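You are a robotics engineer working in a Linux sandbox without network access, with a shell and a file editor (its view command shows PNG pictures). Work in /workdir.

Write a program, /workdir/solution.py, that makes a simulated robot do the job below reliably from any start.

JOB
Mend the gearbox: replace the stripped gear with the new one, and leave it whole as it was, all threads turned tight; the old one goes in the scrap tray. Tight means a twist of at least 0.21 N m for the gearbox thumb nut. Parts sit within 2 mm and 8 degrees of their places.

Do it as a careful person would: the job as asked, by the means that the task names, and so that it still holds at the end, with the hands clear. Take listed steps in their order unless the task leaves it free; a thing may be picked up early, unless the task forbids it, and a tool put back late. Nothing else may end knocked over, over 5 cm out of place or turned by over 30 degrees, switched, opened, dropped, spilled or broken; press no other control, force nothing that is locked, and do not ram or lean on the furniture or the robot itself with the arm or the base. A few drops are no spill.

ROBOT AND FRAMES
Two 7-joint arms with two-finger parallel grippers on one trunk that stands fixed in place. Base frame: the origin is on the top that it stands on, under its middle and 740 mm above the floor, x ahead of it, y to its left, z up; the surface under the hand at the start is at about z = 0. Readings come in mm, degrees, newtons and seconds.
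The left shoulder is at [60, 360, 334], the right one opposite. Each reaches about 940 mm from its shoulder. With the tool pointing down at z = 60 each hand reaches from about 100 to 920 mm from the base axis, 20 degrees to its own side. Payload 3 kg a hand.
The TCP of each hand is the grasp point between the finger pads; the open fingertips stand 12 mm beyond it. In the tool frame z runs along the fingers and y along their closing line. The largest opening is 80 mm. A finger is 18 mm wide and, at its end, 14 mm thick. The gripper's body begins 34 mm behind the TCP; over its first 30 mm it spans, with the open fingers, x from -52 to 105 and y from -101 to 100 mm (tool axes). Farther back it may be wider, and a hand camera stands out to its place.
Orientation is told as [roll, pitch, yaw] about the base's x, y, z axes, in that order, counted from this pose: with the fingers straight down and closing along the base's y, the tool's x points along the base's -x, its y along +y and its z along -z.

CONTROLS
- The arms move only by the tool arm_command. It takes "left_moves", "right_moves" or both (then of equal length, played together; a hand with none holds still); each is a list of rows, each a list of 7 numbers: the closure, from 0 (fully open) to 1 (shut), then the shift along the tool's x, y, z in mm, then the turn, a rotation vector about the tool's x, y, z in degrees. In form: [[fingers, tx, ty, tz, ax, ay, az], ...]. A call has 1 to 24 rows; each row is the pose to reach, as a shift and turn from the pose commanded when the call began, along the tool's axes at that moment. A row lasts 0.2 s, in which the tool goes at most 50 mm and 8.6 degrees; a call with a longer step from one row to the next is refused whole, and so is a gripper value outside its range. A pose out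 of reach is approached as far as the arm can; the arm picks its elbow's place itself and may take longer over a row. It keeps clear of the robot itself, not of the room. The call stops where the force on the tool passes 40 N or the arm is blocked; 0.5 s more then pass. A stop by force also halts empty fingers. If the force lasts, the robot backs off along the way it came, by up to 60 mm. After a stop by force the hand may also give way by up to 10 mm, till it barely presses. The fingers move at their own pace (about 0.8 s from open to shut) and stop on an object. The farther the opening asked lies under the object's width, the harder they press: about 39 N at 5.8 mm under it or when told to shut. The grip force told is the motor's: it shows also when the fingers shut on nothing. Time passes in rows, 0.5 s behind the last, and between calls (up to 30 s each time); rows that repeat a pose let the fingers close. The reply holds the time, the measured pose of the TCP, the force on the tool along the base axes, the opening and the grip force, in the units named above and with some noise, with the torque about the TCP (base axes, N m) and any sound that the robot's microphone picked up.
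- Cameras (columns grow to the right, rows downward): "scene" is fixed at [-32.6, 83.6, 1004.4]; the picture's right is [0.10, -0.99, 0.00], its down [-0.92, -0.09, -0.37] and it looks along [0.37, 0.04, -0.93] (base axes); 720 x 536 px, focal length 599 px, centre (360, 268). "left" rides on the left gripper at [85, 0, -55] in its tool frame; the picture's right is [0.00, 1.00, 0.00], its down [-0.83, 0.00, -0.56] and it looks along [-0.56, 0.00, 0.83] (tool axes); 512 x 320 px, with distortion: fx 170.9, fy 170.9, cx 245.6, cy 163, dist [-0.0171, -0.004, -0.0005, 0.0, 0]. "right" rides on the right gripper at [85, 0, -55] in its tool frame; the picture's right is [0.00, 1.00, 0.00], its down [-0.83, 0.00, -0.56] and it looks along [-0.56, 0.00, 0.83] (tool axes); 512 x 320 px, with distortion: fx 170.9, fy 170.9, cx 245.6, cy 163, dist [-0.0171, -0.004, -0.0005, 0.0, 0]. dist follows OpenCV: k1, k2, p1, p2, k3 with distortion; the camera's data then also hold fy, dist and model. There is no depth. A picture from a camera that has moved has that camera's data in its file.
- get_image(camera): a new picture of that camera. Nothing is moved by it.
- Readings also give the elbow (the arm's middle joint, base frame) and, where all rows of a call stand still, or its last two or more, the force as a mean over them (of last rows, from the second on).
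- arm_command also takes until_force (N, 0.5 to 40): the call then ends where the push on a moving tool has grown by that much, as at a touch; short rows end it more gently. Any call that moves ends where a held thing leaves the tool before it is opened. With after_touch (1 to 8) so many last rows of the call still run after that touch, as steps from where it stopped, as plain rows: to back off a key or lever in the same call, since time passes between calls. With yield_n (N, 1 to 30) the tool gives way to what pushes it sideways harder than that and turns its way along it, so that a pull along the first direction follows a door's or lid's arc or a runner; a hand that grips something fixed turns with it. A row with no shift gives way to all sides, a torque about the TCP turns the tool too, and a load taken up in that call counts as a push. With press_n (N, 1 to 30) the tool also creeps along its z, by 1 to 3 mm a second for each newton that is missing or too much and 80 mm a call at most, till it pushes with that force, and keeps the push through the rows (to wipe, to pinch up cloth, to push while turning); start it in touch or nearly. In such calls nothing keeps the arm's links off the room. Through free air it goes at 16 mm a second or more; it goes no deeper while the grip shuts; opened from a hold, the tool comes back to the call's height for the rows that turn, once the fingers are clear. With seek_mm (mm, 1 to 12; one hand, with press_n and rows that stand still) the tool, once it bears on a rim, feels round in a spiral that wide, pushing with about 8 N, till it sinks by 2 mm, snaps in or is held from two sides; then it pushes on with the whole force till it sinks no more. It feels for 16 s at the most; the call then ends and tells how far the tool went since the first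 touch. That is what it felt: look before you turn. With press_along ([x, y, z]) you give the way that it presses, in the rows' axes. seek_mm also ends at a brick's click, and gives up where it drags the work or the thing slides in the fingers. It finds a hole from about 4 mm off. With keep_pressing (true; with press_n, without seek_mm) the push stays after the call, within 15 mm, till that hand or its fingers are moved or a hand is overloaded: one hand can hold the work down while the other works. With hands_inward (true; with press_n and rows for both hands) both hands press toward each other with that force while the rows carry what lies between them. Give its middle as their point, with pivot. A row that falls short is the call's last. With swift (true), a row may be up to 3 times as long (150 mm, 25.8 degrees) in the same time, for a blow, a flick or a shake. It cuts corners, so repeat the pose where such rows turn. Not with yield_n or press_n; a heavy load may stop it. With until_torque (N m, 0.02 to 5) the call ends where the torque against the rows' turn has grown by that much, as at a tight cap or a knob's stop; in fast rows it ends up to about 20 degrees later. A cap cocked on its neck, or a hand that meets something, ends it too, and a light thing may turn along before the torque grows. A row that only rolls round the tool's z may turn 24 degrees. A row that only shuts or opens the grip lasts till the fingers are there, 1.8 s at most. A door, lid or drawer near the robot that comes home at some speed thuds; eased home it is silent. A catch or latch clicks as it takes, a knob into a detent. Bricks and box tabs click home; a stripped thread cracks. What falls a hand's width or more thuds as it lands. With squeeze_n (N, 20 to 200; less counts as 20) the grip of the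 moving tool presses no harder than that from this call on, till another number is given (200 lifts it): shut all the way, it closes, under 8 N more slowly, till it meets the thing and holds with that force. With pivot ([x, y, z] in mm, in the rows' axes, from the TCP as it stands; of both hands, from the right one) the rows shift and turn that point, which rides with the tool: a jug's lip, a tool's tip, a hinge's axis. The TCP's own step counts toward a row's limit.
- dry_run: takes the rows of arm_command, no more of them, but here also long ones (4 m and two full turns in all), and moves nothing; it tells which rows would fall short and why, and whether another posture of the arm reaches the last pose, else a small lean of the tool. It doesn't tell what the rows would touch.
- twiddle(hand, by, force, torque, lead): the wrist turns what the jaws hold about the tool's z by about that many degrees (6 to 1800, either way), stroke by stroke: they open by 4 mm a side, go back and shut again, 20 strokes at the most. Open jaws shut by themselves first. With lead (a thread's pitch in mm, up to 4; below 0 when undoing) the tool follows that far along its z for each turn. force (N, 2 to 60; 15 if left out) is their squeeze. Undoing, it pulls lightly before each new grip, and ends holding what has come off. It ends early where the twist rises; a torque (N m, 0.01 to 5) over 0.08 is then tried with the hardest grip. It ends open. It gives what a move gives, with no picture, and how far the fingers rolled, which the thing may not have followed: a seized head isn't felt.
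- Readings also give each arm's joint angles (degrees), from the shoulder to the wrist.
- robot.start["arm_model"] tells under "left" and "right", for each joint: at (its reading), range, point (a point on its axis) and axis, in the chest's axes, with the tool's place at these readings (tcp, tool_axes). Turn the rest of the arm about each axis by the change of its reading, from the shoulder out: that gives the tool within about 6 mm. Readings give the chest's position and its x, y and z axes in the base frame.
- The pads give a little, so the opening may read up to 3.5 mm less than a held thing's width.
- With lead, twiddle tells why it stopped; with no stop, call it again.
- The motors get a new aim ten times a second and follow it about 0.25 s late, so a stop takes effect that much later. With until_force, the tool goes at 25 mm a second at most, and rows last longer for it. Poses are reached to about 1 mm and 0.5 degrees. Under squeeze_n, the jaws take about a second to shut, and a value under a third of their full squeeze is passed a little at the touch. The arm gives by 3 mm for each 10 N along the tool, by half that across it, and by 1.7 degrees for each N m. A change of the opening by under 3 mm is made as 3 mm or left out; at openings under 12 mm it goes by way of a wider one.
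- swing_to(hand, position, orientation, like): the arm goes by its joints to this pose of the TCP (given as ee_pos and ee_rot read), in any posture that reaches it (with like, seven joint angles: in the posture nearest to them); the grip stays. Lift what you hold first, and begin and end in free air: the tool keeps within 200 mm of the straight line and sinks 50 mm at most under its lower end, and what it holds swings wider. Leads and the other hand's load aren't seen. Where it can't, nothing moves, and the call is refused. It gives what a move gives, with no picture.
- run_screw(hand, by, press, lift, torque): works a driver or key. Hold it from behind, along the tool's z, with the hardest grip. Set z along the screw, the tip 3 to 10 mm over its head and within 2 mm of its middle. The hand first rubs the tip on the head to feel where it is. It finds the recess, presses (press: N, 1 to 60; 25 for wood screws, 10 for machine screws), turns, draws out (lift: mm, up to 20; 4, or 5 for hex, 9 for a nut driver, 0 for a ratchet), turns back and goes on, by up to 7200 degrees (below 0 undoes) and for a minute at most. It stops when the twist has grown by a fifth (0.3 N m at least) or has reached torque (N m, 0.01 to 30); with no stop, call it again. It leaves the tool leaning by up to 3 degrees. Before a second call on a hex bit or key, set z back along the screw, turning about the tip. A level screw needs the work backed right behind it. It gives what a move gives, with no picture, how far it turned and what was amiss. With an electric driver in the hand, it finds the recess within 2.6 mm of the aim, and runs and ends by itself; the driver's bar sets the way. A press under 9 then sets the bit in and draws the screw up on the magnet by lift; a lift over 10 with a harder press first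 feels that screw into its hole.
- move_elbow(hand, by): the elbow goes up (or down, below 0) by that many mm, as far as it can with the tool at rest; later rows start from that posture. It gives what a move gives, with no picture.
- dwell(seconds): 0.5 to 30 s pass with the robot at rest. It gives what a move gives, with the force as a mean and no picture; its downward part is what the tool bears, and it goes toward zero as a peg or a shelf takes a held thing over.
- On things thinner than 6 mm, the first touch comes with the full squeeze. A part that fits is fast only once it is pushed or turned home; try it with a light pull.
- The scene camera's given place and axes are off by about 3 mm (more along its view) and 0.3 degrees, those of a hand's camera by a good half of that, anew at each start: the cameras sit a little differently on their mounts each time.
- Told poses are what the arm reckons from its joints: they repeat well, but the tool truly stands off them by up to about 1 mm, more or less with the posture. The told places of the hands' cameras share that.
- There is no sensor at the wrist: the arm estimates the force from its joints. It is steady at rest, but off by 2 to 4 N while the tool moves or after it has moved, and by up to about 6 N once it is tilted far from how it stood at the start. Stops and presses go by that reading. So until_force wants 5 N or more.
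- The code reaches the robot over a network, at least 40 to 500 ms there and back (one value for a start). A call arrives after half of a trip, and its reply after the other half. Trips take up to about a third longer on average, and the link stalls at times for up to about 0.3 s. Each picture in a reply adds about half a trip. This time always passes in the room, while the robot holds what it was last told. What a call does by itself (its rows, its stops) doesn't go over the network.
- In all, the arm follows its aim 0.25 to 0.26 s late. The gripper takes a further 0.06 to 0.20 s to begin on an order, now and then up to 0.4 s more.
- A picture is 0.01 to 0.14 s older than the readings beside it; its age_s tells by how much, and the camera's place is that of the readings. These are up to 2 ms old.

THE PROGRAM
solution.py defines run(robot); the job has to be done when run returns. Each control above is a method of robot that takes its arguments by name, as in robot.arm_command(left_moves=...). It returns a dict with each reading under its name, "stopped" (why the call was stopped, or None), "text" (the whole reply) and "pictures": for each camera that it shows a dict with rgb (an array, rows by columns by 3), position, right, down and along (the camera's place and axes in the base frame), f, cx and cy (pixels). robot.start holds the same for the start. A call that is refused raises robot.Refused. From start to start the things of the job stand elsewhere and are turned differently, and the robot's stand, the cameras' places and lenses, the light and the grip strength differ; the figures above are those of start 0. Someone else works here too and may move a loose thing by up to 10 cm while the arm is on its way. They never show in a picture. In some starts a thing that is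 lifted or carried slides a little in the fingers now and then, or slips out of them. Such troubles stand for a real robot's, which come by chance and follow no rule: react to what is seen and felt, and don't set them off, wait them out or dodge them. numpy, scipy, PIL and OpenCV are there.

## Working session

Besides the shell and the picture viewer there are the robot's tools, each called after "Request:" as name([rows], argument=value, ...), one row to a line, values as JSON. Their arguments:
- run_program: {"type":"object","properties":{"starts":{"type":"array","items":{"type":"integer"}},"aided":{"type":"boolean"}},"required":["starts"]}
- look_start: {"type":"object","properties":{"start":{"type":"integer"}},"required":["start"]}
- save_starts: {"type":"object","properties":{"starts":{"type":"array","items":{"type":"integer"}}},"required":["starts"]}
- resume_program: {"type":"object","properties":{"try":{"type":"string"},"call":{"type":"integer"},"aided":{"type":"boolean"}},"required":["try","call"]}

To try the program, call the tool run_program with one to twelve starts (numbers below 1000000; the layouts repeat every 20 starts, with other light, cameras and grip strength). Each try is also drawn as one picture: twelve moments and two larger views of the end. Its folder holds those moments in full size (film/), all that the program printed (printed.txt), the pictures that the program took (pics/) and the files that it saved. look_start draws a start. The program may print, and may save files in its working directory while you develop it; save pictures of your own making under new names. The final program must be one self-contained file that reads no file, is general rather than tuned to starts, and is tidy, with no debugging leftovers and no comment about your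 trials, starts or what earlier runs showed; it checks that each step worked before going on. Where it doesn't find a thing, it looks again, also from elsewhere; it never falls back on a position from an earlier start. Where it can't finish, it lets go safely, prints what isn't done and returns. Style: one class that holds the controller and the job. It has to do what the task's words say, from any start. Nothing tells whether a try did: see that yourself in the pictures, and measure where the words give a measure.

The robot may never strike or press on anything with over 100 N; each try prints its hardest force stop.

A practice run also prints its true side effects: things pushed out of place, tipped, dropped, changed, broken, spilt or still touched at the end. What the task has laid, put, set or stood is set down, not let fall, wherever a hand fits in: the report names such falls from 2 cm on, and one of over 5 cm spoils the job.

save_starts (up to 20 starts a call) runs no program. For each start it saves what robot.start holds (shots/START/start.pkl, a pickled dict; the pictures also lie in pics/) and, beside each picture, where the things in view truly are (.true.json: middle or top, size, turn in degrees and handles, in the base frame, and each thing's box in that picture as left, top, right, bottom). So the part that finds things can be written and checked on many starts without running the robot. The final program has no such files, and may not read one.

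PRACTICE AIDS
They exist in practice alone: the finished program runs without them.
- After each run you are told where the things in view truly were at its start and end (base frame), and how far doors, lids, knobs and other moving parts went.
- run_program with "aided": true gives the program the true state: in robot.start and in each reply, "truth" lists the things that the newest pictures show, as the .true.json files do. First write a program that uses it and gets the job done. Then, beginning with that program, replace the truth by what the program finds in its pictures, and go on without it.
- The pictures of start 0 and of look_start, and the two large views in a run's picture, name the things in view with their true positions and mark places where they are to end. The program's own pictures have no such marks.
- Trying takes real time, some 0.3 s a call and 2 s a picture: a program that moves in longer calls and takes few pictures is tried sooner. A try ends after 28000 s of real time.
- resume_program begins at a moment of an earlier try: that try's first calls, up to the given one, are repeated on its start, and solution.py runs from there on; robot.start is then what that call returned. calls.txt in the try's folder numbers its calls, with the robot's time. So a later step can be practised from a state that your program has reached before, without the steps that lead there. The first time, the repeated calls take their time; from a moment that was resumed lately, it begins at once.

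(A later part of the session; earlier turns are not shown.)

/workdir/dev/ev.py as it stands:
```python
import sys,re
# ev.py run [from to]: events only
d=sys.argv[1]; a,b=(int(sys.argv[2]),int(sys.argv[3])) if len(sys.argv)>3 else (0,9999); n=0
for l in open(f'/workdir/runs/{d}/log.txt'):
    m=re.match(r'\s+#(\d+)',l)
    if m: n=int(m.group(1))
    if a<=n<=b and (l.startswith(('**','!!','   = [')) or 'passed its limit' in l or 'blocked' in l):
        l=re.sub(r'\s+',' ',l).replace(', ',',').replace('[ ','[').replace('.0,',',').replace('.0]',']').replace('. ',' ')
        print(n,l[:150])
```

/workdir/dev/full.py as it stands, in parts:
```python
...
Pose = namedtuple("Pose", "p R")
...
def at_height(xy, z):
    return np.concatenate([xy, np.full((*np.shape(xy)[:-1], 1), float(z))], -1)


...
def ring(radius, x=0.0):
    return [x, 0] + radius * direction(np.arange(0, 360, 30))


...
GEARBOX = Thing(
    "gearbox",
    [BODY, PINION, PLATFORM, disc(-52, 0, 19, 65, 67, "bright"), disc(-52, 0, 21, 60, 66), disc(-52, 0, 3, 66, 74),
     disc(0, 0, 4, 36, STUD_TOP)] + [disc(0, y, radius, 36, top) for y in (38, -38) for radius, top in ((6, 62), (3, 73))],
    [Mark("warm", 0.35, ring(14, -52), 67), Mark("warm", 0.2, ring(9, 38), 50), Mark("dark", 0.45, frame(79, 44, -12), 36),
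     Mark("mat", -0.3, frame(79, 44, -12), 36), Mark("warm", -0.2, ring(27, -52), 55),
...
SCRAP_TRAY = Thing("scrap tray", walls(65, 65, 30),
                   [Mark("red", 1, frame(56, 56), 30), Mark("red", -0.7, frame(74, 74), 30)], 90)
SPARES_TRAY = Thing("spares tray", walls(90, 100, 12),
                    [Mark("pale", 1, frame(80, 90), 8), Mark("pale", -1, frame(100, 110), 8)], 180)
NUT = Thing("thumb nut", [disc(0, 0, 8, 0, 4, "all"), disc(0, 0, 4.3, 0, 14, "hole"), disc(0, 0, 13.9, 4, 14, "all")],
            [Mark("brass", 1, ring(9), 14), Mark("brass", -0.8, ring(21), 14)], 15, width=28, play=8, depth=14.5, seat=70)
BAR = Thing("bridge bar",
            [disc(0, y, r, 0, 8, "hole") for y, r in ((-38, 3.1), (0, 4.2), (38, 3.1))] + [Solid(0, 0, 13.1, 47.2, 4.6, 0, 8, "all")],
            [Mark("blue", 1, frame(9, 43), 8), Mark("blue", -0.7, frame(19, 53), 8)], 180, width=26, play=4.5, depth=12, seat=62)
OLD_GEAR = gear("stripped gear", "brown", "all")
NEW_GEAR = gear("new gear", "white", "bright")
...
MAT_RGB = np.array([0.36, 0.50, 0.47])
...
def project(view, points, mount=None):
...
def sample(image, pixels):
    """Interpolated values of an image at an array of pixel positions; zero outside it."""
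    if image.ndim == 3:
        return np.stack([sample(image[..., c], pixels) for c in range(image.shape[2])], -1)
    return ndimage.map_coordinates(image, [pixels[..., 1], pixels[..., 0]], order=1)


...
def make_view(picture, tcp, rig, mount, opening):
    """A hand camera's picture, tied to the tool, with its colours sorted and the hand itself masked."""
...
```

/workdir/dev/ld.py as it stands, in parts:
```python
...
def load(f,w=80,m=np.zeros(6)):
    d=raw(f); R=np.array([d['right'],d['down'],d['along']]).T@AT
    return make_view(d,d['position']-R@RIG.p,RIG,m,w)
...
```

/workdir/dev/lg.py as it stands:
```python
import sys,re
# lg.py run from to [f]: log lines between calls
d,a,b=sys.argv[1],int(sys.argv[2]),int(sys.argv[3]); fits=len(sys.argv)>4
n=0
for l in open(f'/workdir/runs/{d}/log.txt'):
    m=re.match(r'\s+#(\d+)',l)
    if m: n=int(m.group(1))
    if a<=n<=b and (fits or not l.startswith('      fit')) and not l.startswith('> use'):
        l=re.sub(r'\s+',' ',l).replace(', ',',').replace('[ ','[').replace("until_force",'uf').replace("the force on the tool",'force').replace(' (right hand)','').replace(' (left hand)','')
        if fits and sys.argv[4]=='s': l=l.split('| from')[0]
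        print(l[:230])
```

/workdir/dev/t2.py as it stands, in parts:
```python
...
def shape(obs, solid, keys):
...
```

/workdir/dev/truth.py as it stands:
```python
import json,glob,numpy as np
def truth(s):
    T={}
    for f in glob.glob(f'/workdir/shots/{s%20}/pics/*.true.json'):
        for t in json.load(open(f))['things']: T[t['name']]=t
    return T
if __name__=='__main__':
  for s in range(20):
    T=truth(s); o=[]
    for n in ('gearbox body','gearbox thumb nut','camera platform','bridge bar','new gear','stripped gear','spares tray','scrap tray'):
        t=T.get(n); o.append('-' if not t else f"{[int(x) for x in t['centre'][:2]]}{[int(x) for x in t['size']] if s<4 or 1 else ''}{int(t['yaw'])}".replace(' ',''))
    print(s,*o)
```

```bash
cd /workdir && python dev/ev.py 018_start0 0 400
```

```text
11  = [255.7 62.2 70.6] yaw 89.6 tilt 0.0 mid [255.7 62.2 77.6] TRUE [([255,62,77],0)] 
11  = [255.7 62.2 85.1] turn -78 lean [0 -0.] w 28 bonus 0 strain 15 of 24 
50 ** DROP thumb nut [-16.9 30.6] 20 
53 !! MISHAP the thumb nut has slipped out of the fingers 
66  = [180.9 94.1 17.3] yaw -149.5 tilt 105.4 mid [174.2 94.7 15.4] TRUE [([171,96,7],0)] 
66  = [171.4 94.9 18.8] turn -93 lean [-12 0.] w 28 bonus -267 strain 36 of 44 
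73  = [330 220 18.7] turn -2 lean [12 0.] w 27 bonus -272 strain 0 of 3840 
99  = [322.3 219.9 19 ] yaw 5.6 tilt 124.1 mid [325.5 215.1 15.1] TRUE [([327,212,7],0)] 
99  = [326 214.4 17.9] turn 47 lean [12 0.] w 28 bonus -352 strain 7 of 44 
106  = [430 -340 17.4] turn -30 lean [40 0.] w 27 bonus -347 strain 7 of 3840 
125  = [405.9 -340.8 17.9] yaw 5.4 tilt 105.9 mid [412.3 -338.9 16 ] TRUE [([416,-338,7],0)] 
125  = [415.7 -337.9 19.1] turn 1 lean [24 0.] w 28 bonus -244 strain 1 of 44 
132  = [330 220 18.2] turn -2 lean [-4 0.] w 27 bonus -266 strain 0 of 2160 
142  = [333.3 226.4 5.2] yaw 57.8 tilt 31.7 mid [334.8 229.8 11.1] TRUE [([334,230,7],0)] 
142  = [335.5 231.5 16.7] turn -10 lean [12 0.] w 28 bonus -119 strain 1 of 68 
148 !! MISHAP the fingers met something beside the thumb nut 
154  = [329.9 239.7 11.9] yaw 53.4 tilt 79.6 mid [333.1 233.6 13.1] TRUE [([334,230,7],0)] 
154  = [333.5 232.8 17.3] turn 41 lean [16 0.] w 28 bonus -271 strain 9 of 44 
162 !! MISHAP the fingers met something beside the thumb nut 
176  = [338 220.3 11 ] yaw -2.0 tilt 66.9 mid [336 226.5 13.7] TRUE [([334,230,7],0)] 
176  = [335.1 229.2 18.3] turn 32 lean [16 0.] w 28 bonus -182 strain 7 of 44 
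183  = [430 -320 14.7] turn 72 lean [-32 0.] w 27 bonus -110 strain 45 of 2160 
193  = [425.2 -311.1 9 ] yaw -24.7 tilt 64.3 mid [428.8 -305.9 12 ] TRUE [([431,-302,7],0)] 
193  = [430 -304.2 16.9] turn 35 lean [4 0.] w 28 bonus -201 strain 2 of 44 
201  = [430 -320 15.3] turn 72 lean [-32 0.] w 26 bonus -138 strain 45 of 2160 
211  = [434.1 -295.8 5.6] yaw 16.6 tilt 75.0 mid [431.9 -302.2 7.4] TRUE [([429,-305,7],0)] 
211  = [431 -304.8 11.9] turn 50 lean [-12 0.] w 28 bonus -206 strain 7 of 44 
218  = [410 -340 14.7] turn -30 lean [48 0.] w 27 bonus -114 strain 9 of 3120 
236  = [405 -337.4 9.4] yaw 5.6 tilt 81.7 mid [398.1 -337.2 10.4] TRUE [([393,-337,7],0)] 
236  = [395.9 -337.1 14.6] turn -18 lean [-4 0.] w 28 bonus -235 strain 1 of 44 
243  = [470 -360 17.] turn -57 lean [32 0.] w 27 bonus -206 strain 22 of 3120 
253  = [451.5 -353 8.6] yaw -69.1 tilt 64.9 mid [457.8 -352.5 11.6] TRUE [([461,-352,7],0)] 
253  = [461.2 -352.2 16.1] turn -9 lean [24 0.] w 28 bonus -162 strain 1 of 44 
260  = [330 220 16.3] turn -2 lean [-4 0.] w 26 bonus -143 strain 0 of 2160 
270  = [332.9 225.1 5.8] yaw -2.2 tilt 32.7 mid [334.1 228.7 11.7] TRUE [([333,230,7],0)] 
270  = [334.7 230.5 17.3] turn -6 lean [12 0.] w 28 bonus -121 strain 0 of 68 
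279  = [330 220 14.1] turn -2 lean [4 0.] w 27 bonus -34 strain 0 of 480 
289  = [326.8 211.8 17.9] yaw -2.9 tilt 105.3 mid [329.1 218.2 16 ] TRUE [([330,222,7],0)] 
289  = [330 220.8 19.4] turn -7 lean [12 0.] w 28 bonus -267 strain 0 of 44 
296  = [330 220 17.3] turn -2 lean [-4 0.] w 26 bonus -300 strain 0 of 2640 
306  = [332.9 239.3 11.7] yaw -146.5 tilt 89.5 mid [332.6 232.3 11.7] TRUE [([331,228,7],0)] 
306  = [332.5 230 15.7] turn 10 lean [-4 0.] w 28 bonus -251 strain 1 of 44 
316  = [470 -360 17.5] turn -57 lean [32 0.] w 27 bonus -230 strain 22 of 3120 
343  = [473.3 -353.4 11.7] yaw -6.5 tilt 82.3 mid [466.7 -351.4 12.6] TRUE [([463,-350,7],0)] 
343  = [464.5 -350.8 16.9] turn -30 lean [-4 0.] w 28 bonus -237 strain 2 of 44 
350  = [330 220 18.9] turn -2 lean [12 0.] w 26 bonus -231 strain 0 of 3120 
351 !! MISHAP the thumb nut has slipped out of the fingers 
364  = [338.9 125.7 17.3] yaw 84.3 tilt 106.1 mid [345.6 126 15.4] TRUE [([349,126,7],0)] 
364  = [348.4 126.2 18.8] turn 112 lean [-12 0.] w 28 bonus -268 strain 46 of 44 
372  = [330 220 18.6] turn -2 lean [12 0.] w 27 bonus -279 strain 0 of 3840 
375 !! MISHAP the thumb nut has slipped out of the fingers 
382  = [316.5 215 12.4] yaw 58.5 tilt 85.8 mid [323.1 212.8 12.9] TRUE [([327,211,7],0)] 
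382  = [325.5 212 17 ] turn -95 lean [8 0.] w 28 bonus -236 strain 36 of 44 
391  = [430 -300 17.3] turn 69 lean [-32 0.] w 26 bonus -201 strain 42 of 2160 
```

```bash
cd /workdir && python dev/lg.py 018_start3 48 72; echo; python dev/ev.py 018_start5 0 330
```

```text
 #48 t111 r n1 [202.8 13.3 93.7] [0.0,-0.1,80.6] F [0.0,-0.6,-0.8] Tz -0.1 w 26.9 Ey -258 
> lift 
 #49 t112 r n4 {'uf': 12} [202.9 13.1 103.3] [0.0,-0.1,80.6] F [0.3,-0.4,-1.0] Tz -0.18 w 26.9 Ey -266 
** DROP thumb nut [-12.9 16.5] 20 
 #50 t114 r n7 [189.9 29.5 121.1] [-0.3,20.1,112.2] F [0.0,-1.3,-0.4] Tz -0.27 w 26.9 Ey -245 
 #51 t116 r n4 [174. 28.3 118.9] [-0.3,20.0,112.1] F [1.0,0.4,0.5] Tz -0.15 w 33.0 Ey -245 
 #52 t117 r n1 [173.9 28.3 118.9] [-0.3,20.0,112.1] F [0.9,0.4,0.9] Tz -0.15 w 0.0 Ey -245 
!! MISHAP the thumb nut has slipped out of the fingers 
 #53 t118 r n1 [173.9 28.3 118.8] [-0.3,20.0,112.1] F [1.1,0.2,0.8] Tz -0.15 w 35.8 Ey -245 
> bring thumb nut gearbox 
> locate thumb nut 
 #54 t120 r n5 [178.3 48. 119.9] [0.2,0.0,85.1] F [0.0,-0.6,0.7] Tz -0.1 w 35.8 Ey -262 
 #55 look right w 35.8 tcp [178.3,48.0,119.9] 
 #56 t122 r n9 [152.7 34.2 119.9] [0.1,0.1,155.8] F [0.7,1.1,0.3] Tz -0.12 w 35.8 Ey -273 
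 #57 look right w 35.8 tcp [152.7,34.2,119.9] 
 #58 t127 r n18 [200. 29.7 120.3] [0.1,-0.1,14.6] F [-0.4,-0.1,1.0] Tz -0.06 w 35.8 Ey -271 
 #59 look right w 35.8 tcp [200.0,29.7,120.3] 
> search_askew thumb nut 
> survey thumb nut 
 #60 t134 r n10 [350.6 -49.4 329.7] [0.1,19.8,0.2] F [0.7,-0.2,-0.8] Tz -0.2 w 35.8 Ey -350 
 #61 look right w 35.8 tcp [350.6,-49.4,329.7] 
 #62 t139 r swing_to [540.2 -330.2 570.8] [0.1,0.1,0.0] F [0.2,0.0,-0.2] Tz -0.13 w 35.8 Ey -357 
> calibrate 
 #63 t143 l n18 [236.9 8.6 121. ] [-0.1,-0.1,-4.7] F [1.4,0.3,-0.2] Tz -0.06 w 80.0 Ey 287 
 #64 look left w 80.0 tcp [236.9,8.6,121.0] 
 #65 t146 l n10 [209.1 -22.4 119.9] [0.1,0.3,-79.6] F [0.4,0.9,-1.3] Tz -0.09 w 80.0 Ey 276 
 #66 look left w 80.0 tcp [209.1,-22.4,119.9] 
 #67 t148 l n10 [170.8 -2.9 119.8] [0.2,-0.1,-154.7] F [0.4,-1.1,-0.2] Tz 0.05 w 80.0 Ey 288 
 #68 look left w 80.0 tcp [170.8,-2.9,119.8] 
 #69 t153 l n16 [599.8 357.2 118. ] [-0.5,0.2,-71.7] F [-2.5,-0.7,0.9] Tz -0.06 w 80.0 Ey 375 stopped in row 16: force passed its limit at 40 N (the readings are from after the stop) 
!! MISHAP the hand did not get where it was sent 
> bring thumb nut gearbox 
> locate thumb nut 
 #70 t154 l n1 [601.3 355.3 118.4] [1.1,-0.2,-71.1] F [-2.4,-0.9,0.0] Tz -0.08 w 80.0 Ey 374 stopped in row 1: force passed its limit at 43 N (the readings are from after the stop) 
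!! MISHAP the hand did not get where it was sent 
> bring thumb nut gearbox 
> locate thumb nut 
 #71 t155 l n1 [601.3 356.7 116. ] [1.0,-0.2,-70.8] F [0.6,0.5,-0.3] Tz 0.08 w 80.0 Ey 375 stopped in row 1: force passed its limit at 40 N (the readings are from after the stop) 
!! MISHAP the hand did not get where it was sent 
> bring thumb nut gearbox 
> locate thumb nut 
 #72 t156 l n3 [601.4 355.9 118.6] [1.5,0.2,-70.8] F [0.4,0.4,-1.2] Tz -0.04 w 80.0 Ey 373 stopped in row 3: force passed its limit at 40 N (the readings are from after the stop) 
!! MISHAP the hand did not get where it was sent 
> bring thumb nut gearbox 
> locate thumb nut 

11  = [304.8 11.9 71.1] yaw 89.7 tilt 0.0 mid [304.8 11.9 78.1] TRUE [([305,12,77],0)] 
11  = [304.8 11.9 85.6] turn -69 lean [0 0.] w 28 bonus 0 strain 6 of 24 
49 ** DROP thumb nut [2.2 -1.4] 0 
52 !! MISHAP the thumb nut has slipped out of the fingers 
65  = [301.1 48.6 69.5] yaw 99.0 tilt 117.4 mid [302.5 42.6 66.3] TRUE [([478,-25,14],90)] 
65  = [303 40.3 69.4] turn 32 lean [-8 0.] w 28 bonus -299 strain 3 of 50 
71 !! MISHAP the fingers did not close well on the thumb nut 
78  = [304.9 49.9 60 ] yaw 36.9 tilt 175.2 mid [304.7 49.3 53.1] TRUE [([478,-25,14],90)] 
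78  = [304.7 52.6 60.7] turn 19 lean [60 0.] w 28 bonus -329 strain 27 of 600 
87 !! MISHAP the fingers did not close well on the thumb nut 
94  = [301.1 54.9 66.4] yaw 100.1 tilt 104.0 mid [302.5 48.3 64.8] TRUE [([478,-25,14],90)] 
94  = [303 45.8 68.2] turn 31 lean [-8 0.] w 28 bonus -272 strain 3 of 50 
100 !! MISHAP the fingers did not close well on the thumb nut 
107  = [305.2 50.5 59.4] yaw 8.6 tilt 174.7 mid [304.9 50 52.4] TRUE [([478,-25,14],90)] 
107  = [305.5 52.5 61.1] turn 4 lean [44 0.] w 28 bonus -362 strain 5 of 600 
113 !! MISHAP the fingers did not close well on the thumb nut 
120  = [305.3 50.7 59.2] yaw 41.6 tilt 174.1 mid [305 50 52.2] TRUE [([478,-25,14],90)] 
120  = [304.9 53.3 59.6] turn 19 lean [60 0.] w 28 bonus -331 strain 27 of 600 
126 !! MISHAP the fingers did not close well on the thumb nut 
133  = [305.4 50.8 59.6] yaw 50.0 tilt 173.0 mid [305.1 50 52.6] TRUE [([478,-25,14],90)] 
133  = [304.3 52.5 60.9] turn 34 lean [44 0.] w 28 bonus -364 strain 34 of 600 
139 !! MISHAP the fingers did not close well on the thumb nut 
146  = [305.2 50.8 59 ] yaw 33.3 tilt 173.6 mid [304.9 50.1 52.1] TRUE [([478,-25,14],90)] 
146  = [304.8 51.7 60.4] turn 19 lean [28 0.] w 28 bonus -395 strain 9 of 600 
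152 !! MISHAP the fingers did not close well on the thumb nut 
159 !! MISHAP the gearbox is not where it was 
163 !! MISHAP the gearbox is not where it was 
167 !! MISHAP the gearbox is not where it was 
171 !! MISHAP the gearbox is not where it was 
175 !! MISHAP the gearbox is not where it was 
179 !! MISHAP the gearbox is not where it was 
183 !! MISHAP the gearbox is not where it was 
187 !! MISHAP the gearbox is not where it was 
191 !! MISHAP the gearbox is not where it was 
195 !! MISHAP the gearbox is not where it was 
199 !! MISHAP the gearbox is not where it was 
203 !! MISHAP the gearbox is not where it was 
209  = [307.9 42.4 44.9] yaw 110.2 tilt 66.5 mid [306.4 48.6 47.7] TRUE [([478,-25,14],90)] 
209  = [305.7 51.2 52.4] turn 32 lean [12 0.] w 28 bonus -189 strain 5 of 50 
216 !! MISHAP the fingers did not close well on the thumb nut 
223  = [309.5 43.7 44.4] yaw 119.4 tilt 64.7 mid [306.8 49.5 47.4] TRUE [([478,-25,14],90)] 
223  = [304.8 53.6 51.1] turn 44 lean [44 0.] w 28 bonus -121 strain 46 of 50 
230 !! MISHAP the fingers did not close well on the thumb nut 
237  = [314.5 58.3 51.1] yaw -144.3 tilt 109.6 mid [309 54.7 48.7] TRUE [([478,-25,14],90)] 
237  = [307.2 53.5 52 ] turn -38 lean [-4 0.] w 28 bonus -291 strain 2 of 50 
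240 !! MISHAP the hand did not get where it was sent 
246  = [314.4 58 50.2] yaw -135.6 tilt 108.4 mid [309.2 53.9 48 ] TRUE [([478,-25,14],90)] 
246  = [307.5 52.5 51.4] turn -32 lean [-4 0.] w 28 bonus -289 strain 2 of 50 
249 !! MISHAP the hand did not get where it was sent 
255  = [310.4 44.3 43.3] yaw 124.7 tilt 68.0 mid [307.5 50.1 45.9] TRUE [([478,-25,14],90)] 
255  = [306 53.2 50.3] turn 45 lean [24 0.] w 28 bonus -168 strain 18 of 50 
260 !! MISHAP the fingers met something beside the thumb nut 
266  = [309.3 43.5 44.2] yaw 129.2 tilt 64.3 mid [306.6 49.2 47.3] TRUE [([478,-25,14],90)] 
266  = [304.7 53.4 51 ] turn 43 lean [44 0.] w 28 bonus -121 strain 45 of 50 
272 !! MISHAP the fingers did not close well on the thumb nut 
279  = [303.1 42.9 46.9] yaw 104.9 tilt 77.0 mid [304.6 49.5 48.5] TRUE [([478,-25,14],90)] 
279  = [305.6 54.1 51.8] turn 6 lean [44 0.] w 28 bonus -146 strain 6 of 50 
285 !! MISHAP the fingers did not close well on the thumb nut 
292  = [314.2 47.5 44.7] yaw 153.7 tilt 80.5 mid [308.3 51.1 45.8] TRUE [([478,-25,14],90)] 
292  = [304.8 53.3 49.5] turn 77 lean [32 0.] w 28 bonus -177 strain 51 of 50 
300 !! MISHAP the fingers met something beside the thumb nut 
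306  = [309 44.4 43 ] yaw 128.7 tilt 64.9 mid [306.3 50.1 46 ] TRUE [([478,-25,14],90)] 
306  = [304.9 53.3 50.5] turn 43 lean [24 0.] w 28 bonus -162 strain 17 of 50 
312 !! MISHAP the fingers did not close well on the thumb nut 
319  = [307.6 43.3 45.5] yaw 124.5 tilt 63.3 mid [306.2 49.4 48.6] TRUE [([478,-25,14],90)] 
319  = [305.1 53.8 52.4] turn 32 lean [44 0.] w 28 bonus -119 strain 32 of 50 
325 !! MISHAP the fingers did not close well on the thumb nut 
```

```bash
cd /workdir && ls runs/018_start0 | head -30; python - <<'E'
import pickle,glob
f=sorted(glob.glob('runs/018_start0/look*.pkl'))
print(len(f))
d=pickle.load(open(f[1],'rb'))
for t in d['truth']:
    if 'nut' in t['name']: print(t)
for r in (3,5,13):
    print(r,len(glob.glob(f'runs/018_start{r}/look*.pkl')))
E
grep -l "slipped" runs/*/printed.txt; cat dev/t21.py; cat dev/mont.py
```

```text
calls.txt
film
film.png
log.txt
look056.pkl
look058.pkl
look060.pkl
look062.pkl
look064.pkl
look066.pkl
look079.pkl
look081.pkl
look083.pkl
look085.pkl
look087.pkl
look089.pkl
look091.pkl
look093.pkl
look095.pkl
look097.pkl
look099.pkl
look113.pkl
look115.pkl
look117.pkl
look119.pkl
look121.pkl
look123.pkl
look125.pkl
look138.pkl
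look140.pkl
143
{'name': 'gearbox thumb nut', 'centre': [171.0, 96.0, 7.0], 'size': [28.0, 28.0, 14.0], 'yaw': 114.0, 'tilt': 0, 'foot_top_z': [0.0, 14.0]}
3 7
5 79
13 144
runs/014_start4/printed.txt
runs/016_start4/printed.txt
runs/016_start8/printed.txt
runs/018_start0/printed.txt
runs/018_start13/printed.txt
runs/018_start3/printed.txt
runs/018_start5/printed.txt
from ld import *
import time,re,ast
P='/workdir/runs/016_start4/pics/'
m=np.array(ast.literal_eval(re.findall(r'(\[[^\[]*\])\s*$',[l for l in open(P+'../log.txt') if 'fit gearbox 3' in l][1])[0]))
views=[load(P+f'{n}_right.png',42,m) for n in (190,192,197)]
gb=upright([308,-131],0,99); bodies=[(gb,GEARBOX.solids),(upright([344,127],0,-108),SCRAP_TRAY.solids)]
t=time.time(); c=likely_poses(views,NUT,np.array([197,17]),bodies); print(time.time()-t,len(c))
M=two_faced(NUT); res=[]
for sc,g in c[:5]:
    f=fit(views,M,g,(4,4,4,20,20,0),bodies); res.append((f.quality,sc,g,f.pose))
print(time.time()-t)
res.sort(key=lambda r:-r[0])
for q,sc,g,p in res[:4]: print('%.2f %.2f'%(q,sc),g.R[:,2],'->',to_base(p,7*UP),p.R[:,2],'low %.1f'%lowest(NUT,p))
def ov(v,M,pose,sc=8):
    px=np.concatenate([project(v,to_base(pose,traced(v,s,pose,[(pose,M.solids)],None)[0])) for s in M.solids if s.edges!='none'])
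    c=px.mean(0).astype(int); x0,y0=np.maximum(c-25,0)
    im=cv2.resize(v['rgb'][y0:y0+50,x0:x0+50],None,fx=sc,fy=sc,interpolation=cv2.INTER_CUBIC).copy()
    for p in px: cv2.circle(im,tuple(np.round((p-[x0,y0]+.5)*sc-.5).astype(int)),2,(255,0,255),-1)
    return im
mont([ov(v,M,res[0][3]) for v in views],'/tmp/a.png',3)
views=[load(P+f'{n}_right.png',42,m) for n in (188,190,192)]
for rc,hc in ((8,4),(7,4),(9,4),(8,5),(8,3)):
  N=replace(NUT,solids=[disc(0, 0, rc, 0, hc, "all"), disc(0, 0, 4.3, 0, 14, "hole"), disc(0, 0, 13.9, hc, 14, "all")]); M=two_faced(N)
  for sgn in (1,-1):
    a=sgn*np.array([.27,.96,0]); a/=np.linalg.norm(a); x=np.cross(UP,a); R=np.stack([x,np.cross(a,x),a],1)
    f=fit(views,M,Pose(np.array([203,42,14])-(7 if sgn>0 else 11)*a,R),(4,1,4,2,20,0),bodies); p=f.pose
    print(rc,hc,sgn,'%.2f'%f.quality,to_base(p,7*UP),p.R[:,2],'low %.1f'%lowest(NUT,p))
    if (rc,hc,sgn)==(8,4,1): mont([ov(v,M,p) for v in views],'/tmp/a.png',3)
import sys
from PIL import Image, ImageDraw
out=sys.argv[1]; cols=int(sys.argv[2]); sc=float(sys.argv[3]); fs=sys.argv[4:]
ims=[Image.open(f).convert('RGB') for f in fs]
w=int(max(i.width for i in ims)*sc); h=int(max(i.height for i in ims)*sc)
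im=Image.new('RGB',(w*cols,h*((len(fs)+cols-1)//cols)))
for k,(a,f) in enumerate(zip(ims,fs)):
    a=a.resize((int(a.width*sc),int(a.height*sc)),Image.LANCZOS); ImageDraw.Draw(a).text((4,4),f[-34:],fill='red'); im.paste(a,((k%cols)*w,(k//cols)*h))
im.save(out)
```

```bash
cd /workdir/dev && cat ld.py && cat > ds.py <<'E'
import pickle,glob,re,sys
import numpy as np, cv2
from full import *
np.set_printoptions(precision=1,suppress=True,linewidth=200)
TH={t.name:t for t in (GEARBOX,SCRAP_TRAY,SPARES_TRAY,NUT,BAR,OLD_GEAR,NEW_GEAR)}
def mkview(d):
    return make_view(d['pic'],d['tcp'],Pose(*d['rig']),d['mount'],d['w']+5)
def true(d,name):
    t=[t for t in d['truth'] or [] if name in t['name']]
    return t[0] if t else None
def groups(run):
    """triples of looks that were followed by search_askew"""
    out=[];looks=[]
    for l in open(f'/workdir/runs/{run}/log.txt'):
        m=re.match(r'\s+#(\d+) look',l)
        if m: looks.append(int(m.group(1)))
        if l.startswith('> search_askew'):
            try: out.append((run,l.split(' ',2)[2].strip(),[pickle.load(open(f'/workdir/runs/{run}/look{n:03d}.pkl','rb')) for n in looks[-3:]]))
            except FileNotFoundError: pass
    return out
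def crop(v,p,half=28,sc=5,im=None):
    c=np.round(project(v,np.array(p,float))).astype(int); im=v['rgb'] if im is None else im
    pad=cv2.copyMakeBorder(im,400,400,400,400,cv2.BORDER_CONSTANT)
    c=np.clip(c,-300,700)+400
    return cv2.resize(pad[c[1]-half:c[1]+half,c[0]-half:c[0]+half],(2*half*sc,2*half*sc),interpolation=cv2.INTER_CUBIC)
def montage(ims,path,cols):
    h,w=ims[0].shape[:2]; rows=(len(ims)+cols-1)//cols; M=np.zeros((rows*h,cols*w,3),np.uint8)
    for k,i in enumerate(ims): M[k//cols*h:k//cols*h+h,k%cols*w:k%cols*w+w]=i
    cv2.imwrite(path,M[...,::-1])
E
python - <<'E'
from ds import *
G=groups('018_start0'); ims=[]
print(len(G))
for k,(run,name,ds) in enumerate(G[:18]):
    t=next((true(d,name) for d in ds[::-1] if true(d,name)),None)
    print(k,ds[-1]['n'],t and (t['centre'],t['tilt'],t['yaw']))
    if t and k in (1,3,5,6,9,10,12,14):
        for d in ds:
            im=crop(mkview(d),t['centre'],22,5); cv2.putText(im,str(k),(3,15),0,.5,(255,0,0)); ims.append(im)
montage(ims,'/tmp/a.png',6)
E
```

```text
import json, glob, numpy as np, cv2, sys
sys.path.insert(0,'/workdir/dev')
from PIL import Image
from core import *
from truth import truth
np.set_printoptions(precision=2,suppress=True,linewidth=200)
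def raw(f):
    d=json.load(open(f[:-4]+'.json')); d['rgb']=np.array(Image.open(f).convert('RGB')); d['file']=f
    for k in ('position','right','down','along','dist'):
        if k in d: d[k]=np.array(d[k],float)
    return d
def mont(ims,out,cols):
    w=max(i.shape[1] for i in ims); h=max(i.shape[0] for i in ims)
    M=np.zeros((h*((len(ims)+cols-1)//cols),w*cols,3),np.uint8)
    for k,i in enumerate(ims): M[k//cols*h:k//cols*h+i.shape[0],k%cols*w:k%cols*w+i.shape[1]]=i
    Image.fromarray(M).save(out)
_a=np.radians(34.28); AT=np.array([[0,1,0],[-np.cos(_a),0,-np.sin(_a)],[-np.sin(_a),0,np.cos(_a)]])
RIG=Pose(np.array([85.,0,-55]),AT)
def load(f,w=80,m=np.zeros(6)):
    d=raw(f); R=np.array([d['right'],d['down'],d['along']]).T@AT
    return make_view(d,d['position']-R@RIG.p,RIG,m,w)
def overlay(v,items,sc=3,crop=True):
    P=[]
    for thing,pose in items:
        for s in thing.solids:
            if s.edges!='none' or len(thing.solids)==4: P.append(project(v,to_base(pose,at_height(outline(s)[0],s.top))))
    px=np.concatenate(P)
    x0,y0=np.maximum(px.min(0)-15,0).astype(int) if crop else (0,0); x1,y1=(px.max(0)+15).astype(int) if crop else (512,320)
    im=cv2.resize(v['rgb'][y0:y1,x0:x1],None,fx=sc,fy=sc,interpolation=cv2.INTER_CUBIC).copy()
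    for p in px: cv2.circle(im,tuple(np.round((p-[x0,y0]+.5)*sc-.5).astype(int)),1,(255,0,255),-1)
    return im
43
0 60 ([171.0, 96.0, 7.0], 0, 114.0)
1 66 ([171.0, 96.0, 7.0], 0, 114.0)
2 83 ([327.0, 212.0, 7.0], 0, -167.0)
3 91 ([327.0, 212.0, 7.0], 0, -167.0)
4 99 ([327.0, 212.0, 7.0], 0, -167.0)
5 117 ([416.0, -338.0, 7.0], 0, 55.0)
6 125 ([416.0, -338.0, 7.0], 0, 55.0)
7 142 ([334.0, 230.0, 7.0], 0, 117.0)
8 154 ([334.0, 230.0, 7.0], 0, 117.0)
9 168 ([334.0, 230.0, 7.0], 0, 117.0)
10 176 ([334.0, 230.0, 7.0], 0, 117.0)
11 193 ([431.0, -302.0, 7.0], 0, 104.0)
12 211 ([429.0, -305.0, 7.0], 0, 136.0)
13 228 ([393.0, -337.0, 7.0], 0, 61.0)
14 236 ([393.0, -337.0, 7.0], 0, 61.0)
15 253 ([461.0, -352.0, 7.0], 0, 19.0)
16 270 ([333.0, 230.0, 7.0], 0, 90.0)
17 289 ([330.0, 222.0, 7.0], 0, 89.0)
```

View /tmp/a.png

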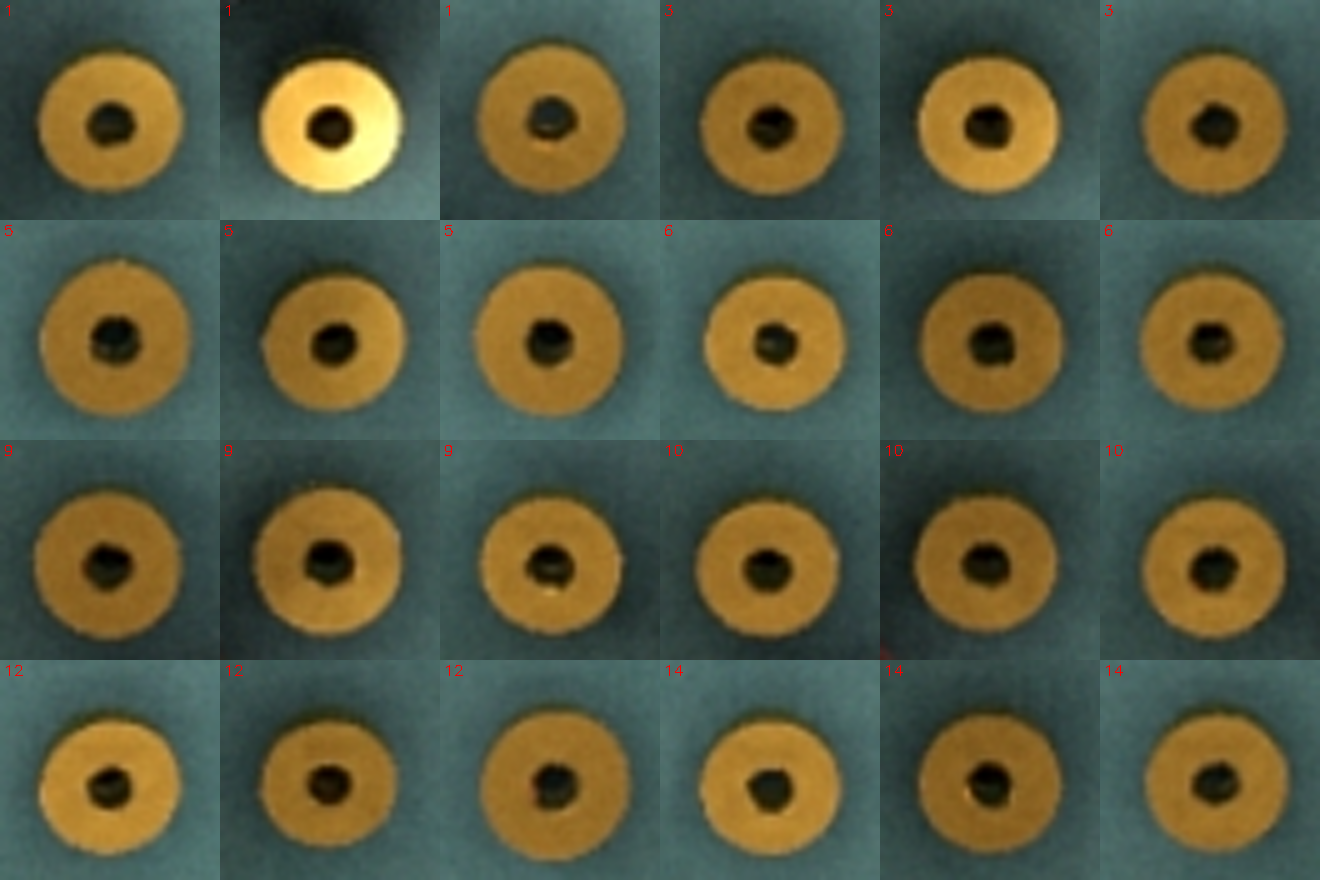

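```bash
cd /workdir/dev && python - <<'E'
from ds import *
L=lambda r,n: pickle.load(open(f'/workdir/runs/018_start{r}/look{n:03d}.pkl','rb'))
ims=[L(3,61)['pic']['rgb'],L(3,55)['pic']['rgb'],L(3,59)['pic']['rgb']]
import os
print([f for f in sorted(os.listdir('/workdir/runs/018_start5')) if f.startswith('look')][:8])
ims+=[L(5,n)['pic']['rgb'] for n in (55,57,59)]
montage(ims,'/tmp/a.png',3)
E
python lg.py 018_start3 59 62 s | cut -c1-120
```

```text
['look055.pkl', 'look057.pkl', 'look059.pkl', 'look061.pkl', 'look063.pkl', 'look065.pkl', 'look074.pkl', 'look076.pkl']
 #59 look right w 35.8 tcp [200.0,29.7,120.3] 
 fit gearbox 1 q 0.94 [202.4 12.6 1. ] yaw 74.5 tilt 0.0 
 fit thumb nut 1 q 0.17 [202.4 12.6 70.5] yaw 74.5 tilt 0.1 
 fit thumb nut 1 q 0.14 [202.4 12.6 77.8] yaw 74.5 tilt 0.0 
 fit thumb nut 1 q 0.12 [202.5 12.6 85.5] yaw 74.5 tilt 0.2 
> search_askew thumb nut 
 fit thumb nut 3 q 0.27 [193.6 32.1 90.6] yaw 88.0 tilt 144.2 
 fit thumb nut 3 q 0.28 [189.8 21.3 76.7] yaw 130.3 tilt 32.2 
 fit thumb nut 3 q 0.25 [194.2 20.5 77.9] yaw -75.6 tilt 34.7 
 fit thumb nut 3 q 0.23 [197.8 41.4 77.3] yaw 108.8 tilt 128.4 
 fit thumb nut 3 q 0.24 [190.5 32.6 90.4] yaw 173.2 tilt 141.7 
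 fit thumb nut 3 q 0.27 [191.2 23. 75.3] yaw -14.0 tilt 23.5 
 fit thumb nut 3 q 0.25 [202.3 33.5 61.8] yaw 163.2 tilt 63.8 
 fit thumb nut 3 q 0.22 [196. 28.9 91.9] yaw 115.6 tilt 143.3 
 fit thumb nut 3 q 0.24 [194.6 36.9 64.5] yaw -120.6 tilt 40.5 
 fit thumb nut 3 q 0.25 [201.2 45.7 68.9] yaw -170.7 tilt 100.7 
> survey thumb nut 
 #60 t134 r n10 [350.6 -49.4 329.7] [0.1,19.8,0.2] F [0.7,-0.2,-0.8] Tz -0.2 w 35.8 Ey -350 
 #61 look right w 35.8 tcp [350.6,-49.4,329.7] 
 fit gearbox 1 q 0.58 [202.3 12.2 0. ] yaw 74.2 tilt 0.0 
 fit thumb nut 1 q 0.48 [612.7 397.9 3.2] yaw -0.0 tilt 0.5 
 #62 t139 r swing_to [540.2 -330.2 570.8] [0.1,0.1,0.0] F [0.2,0.0,-0.2] Tz -0.13 w 35.8 Ey -357 
> calibrate 
```

View /tmp/a.png

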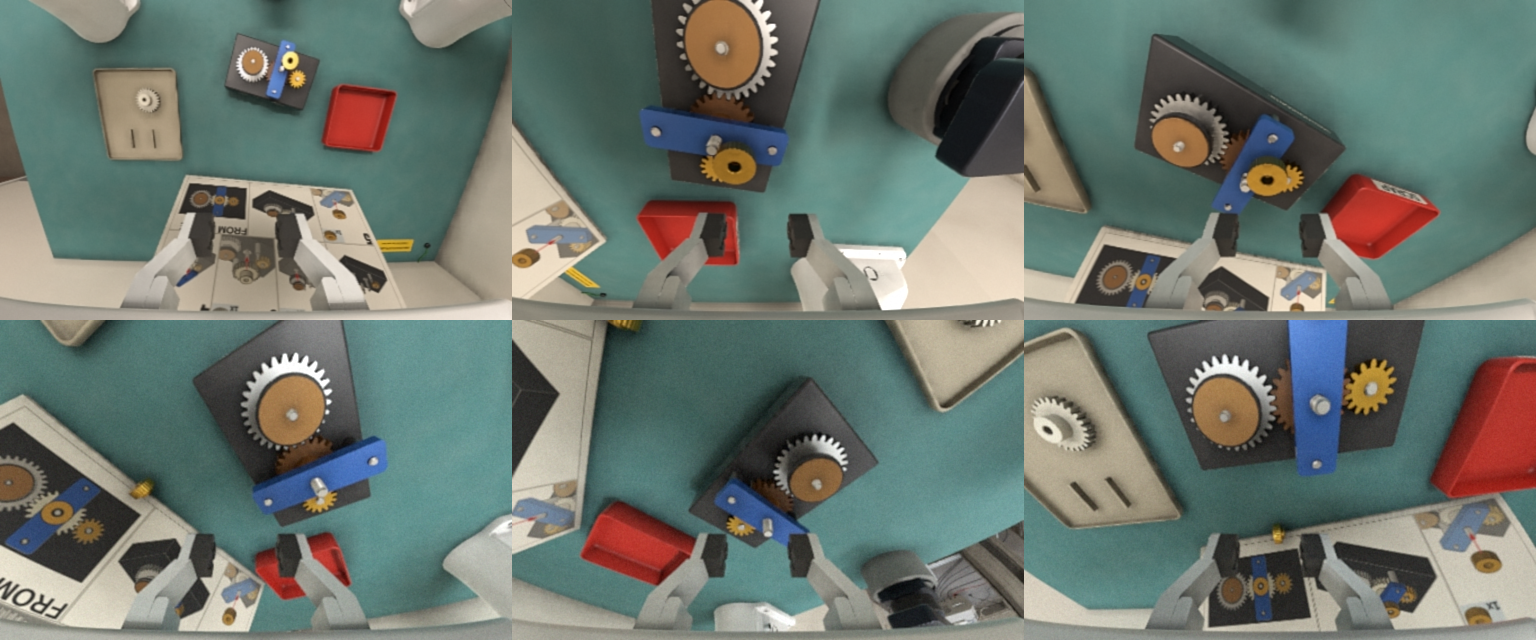

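```bash
cd /workdir/dev && cat truth.py; python lg.py 018_start5 153 200 s | grep "fit gearbox" | head -8; python - <<'E'
from ld import *
import pickle
def norm(v):
    rgb=cv2.GaussianBlur(v['rgb'].astype(np.float32)/255,(0,0),0.6)
    hue,vivid,_=cv2.split(cv2.cvtColor(rgb,cv2.COLOR_RGB2HSV)); teal=(hue>135)&(hue<200)&(vivid>0.12)&(v['clear']>0)
    if teal.sum()>2000: rgb=(rgb*MAT_RGB/np.median(rgb[teal],axis=0)).astype(np.float32)
    return rgb
for s in range(20):
    for h in ('right',):
        f=glob.glob(f'/workdir/shots/{s}/pics/*_{h}.png')[0]; v=load(f); T=json.load(open(f[:-4]+'.true.json'))
        T=T if isinstance(T,list) else T.get('things',T)
        g=[t for t in T if t['name']=='new gear']
        if not g: continue
        c=np.array(g[0]['centre'][:2]); rgb=norm(v); hsv=cv2.cvtColor(rgb,cv2.COLOR_RGB2HSV)
        a=sample(hsv,project(v,at_height(c+ring(18),14))); b=sample(hsv,project(v,at_height(c+ring(36),4)))
        print(s,'gear',np.median(a,0),'tray',np.median(b,0))
E
```

```text
import json,glob,numpy as np
def truth(s):
    T={}
    for f in glob.glob(f'/workdir/shots/{s%20}/pics/*.true.json'):
        for t in json.load(open(f))['things']: T[t['name']]=t
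    return T
if __name__=='__main__':
  for s in range(20):
    T=truth(s); o=[]
    for n in ('gearbox body','gearbox thumb nut','camera platform','bridge bar','new gear','stripped gear','spares tray','scrap tray'):
        t=T.get(n); o.append('-' if not t else f"{[int(x) for x in t['centre'][:2]]}{[int(x) for x in t['size']] if s<4 or 1 else ''}{int(t['yaw'])}".replace(' ',''))
    print(s,*o)
 fit gearbox 1 q 0.62 [304.9 12. 1.1] yaw 89.6 tilt 0.0 
 fit gearbox 1 q 0.36 [304.6 12.5 1.1] yaw 89.4 tilt 0.0 
 fit gearbox 1 q 0.66 [305.5 11. 0. ] yaw 90.1 tilt 0.0 
 fit gearbox 1 q 0.46 [306.8 10.1 0. ] yaw 90.0 tilt 0.0 
 fit gearbox 1 q 0.62 [305. 11.2 0. ] yaw 90.2 tilt 0.0 
 fit gearbox 1 q 0.45 [300.8 6.3 0. ] yaw 90.2 tilt 0.0 
 fit gearbox 1 q 0.62 [305.3 11.3 0. ] yaw 90.4 tilt 0.0 
 fit gearbox 1 q 0.12 [306.5 16.8 0. ] yaw 88.1 tilt 0.0 
0 gear [0. 0. 0.] tray [0. 0. 0.]
1 gear [0. 0. 0.] tray [0. 0. 0.]
2 gear [33.02  0.18  0.82] tray [33.68  0.25  0.72]
3 gear [0. 0. 0.] tray [0. 0. 0.]
4 gear [35.11  0.19  0.87] tray [34.07  0.25  0.71]
5 gear [0. 0. 0.] tray [0. 0. 0.]
6 gear [0. 0. 0.] tray [0. 0. 0.]
7 gear [0. 0. 0.] tray [0. 0. 0.]
8 gear [0. 0. 0.] tray [0. 0. 0.]
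9 gear [0. 0. 0.] tray [0. 0. 0.]
10 gear [0. 0. 0.] tray [0. 0. 0.]
11 gear [0. 0. 0.] tray [0. 0. 0.]
12 gear [0. 0. 0.] tray [0. 0. 0.]
13 gear [34.19  0.18  0.76] tray [34.24  0.25  0.63]
14 gear [0. 0. 0.] tray [0. 0. 0.]
15 gear [0. 0. 0.] tray [0. 0. 0.]
16 gear [0. 0. 0.] tray [0. 0. 0.]
17 gear [0. 0. 0.] tray [0. 0. 0.]
18 gear [0. 0. 0.] tray [0. 0. 0.]
19 gear [0. 0. 0.] tray [0. 0. 0.]
```

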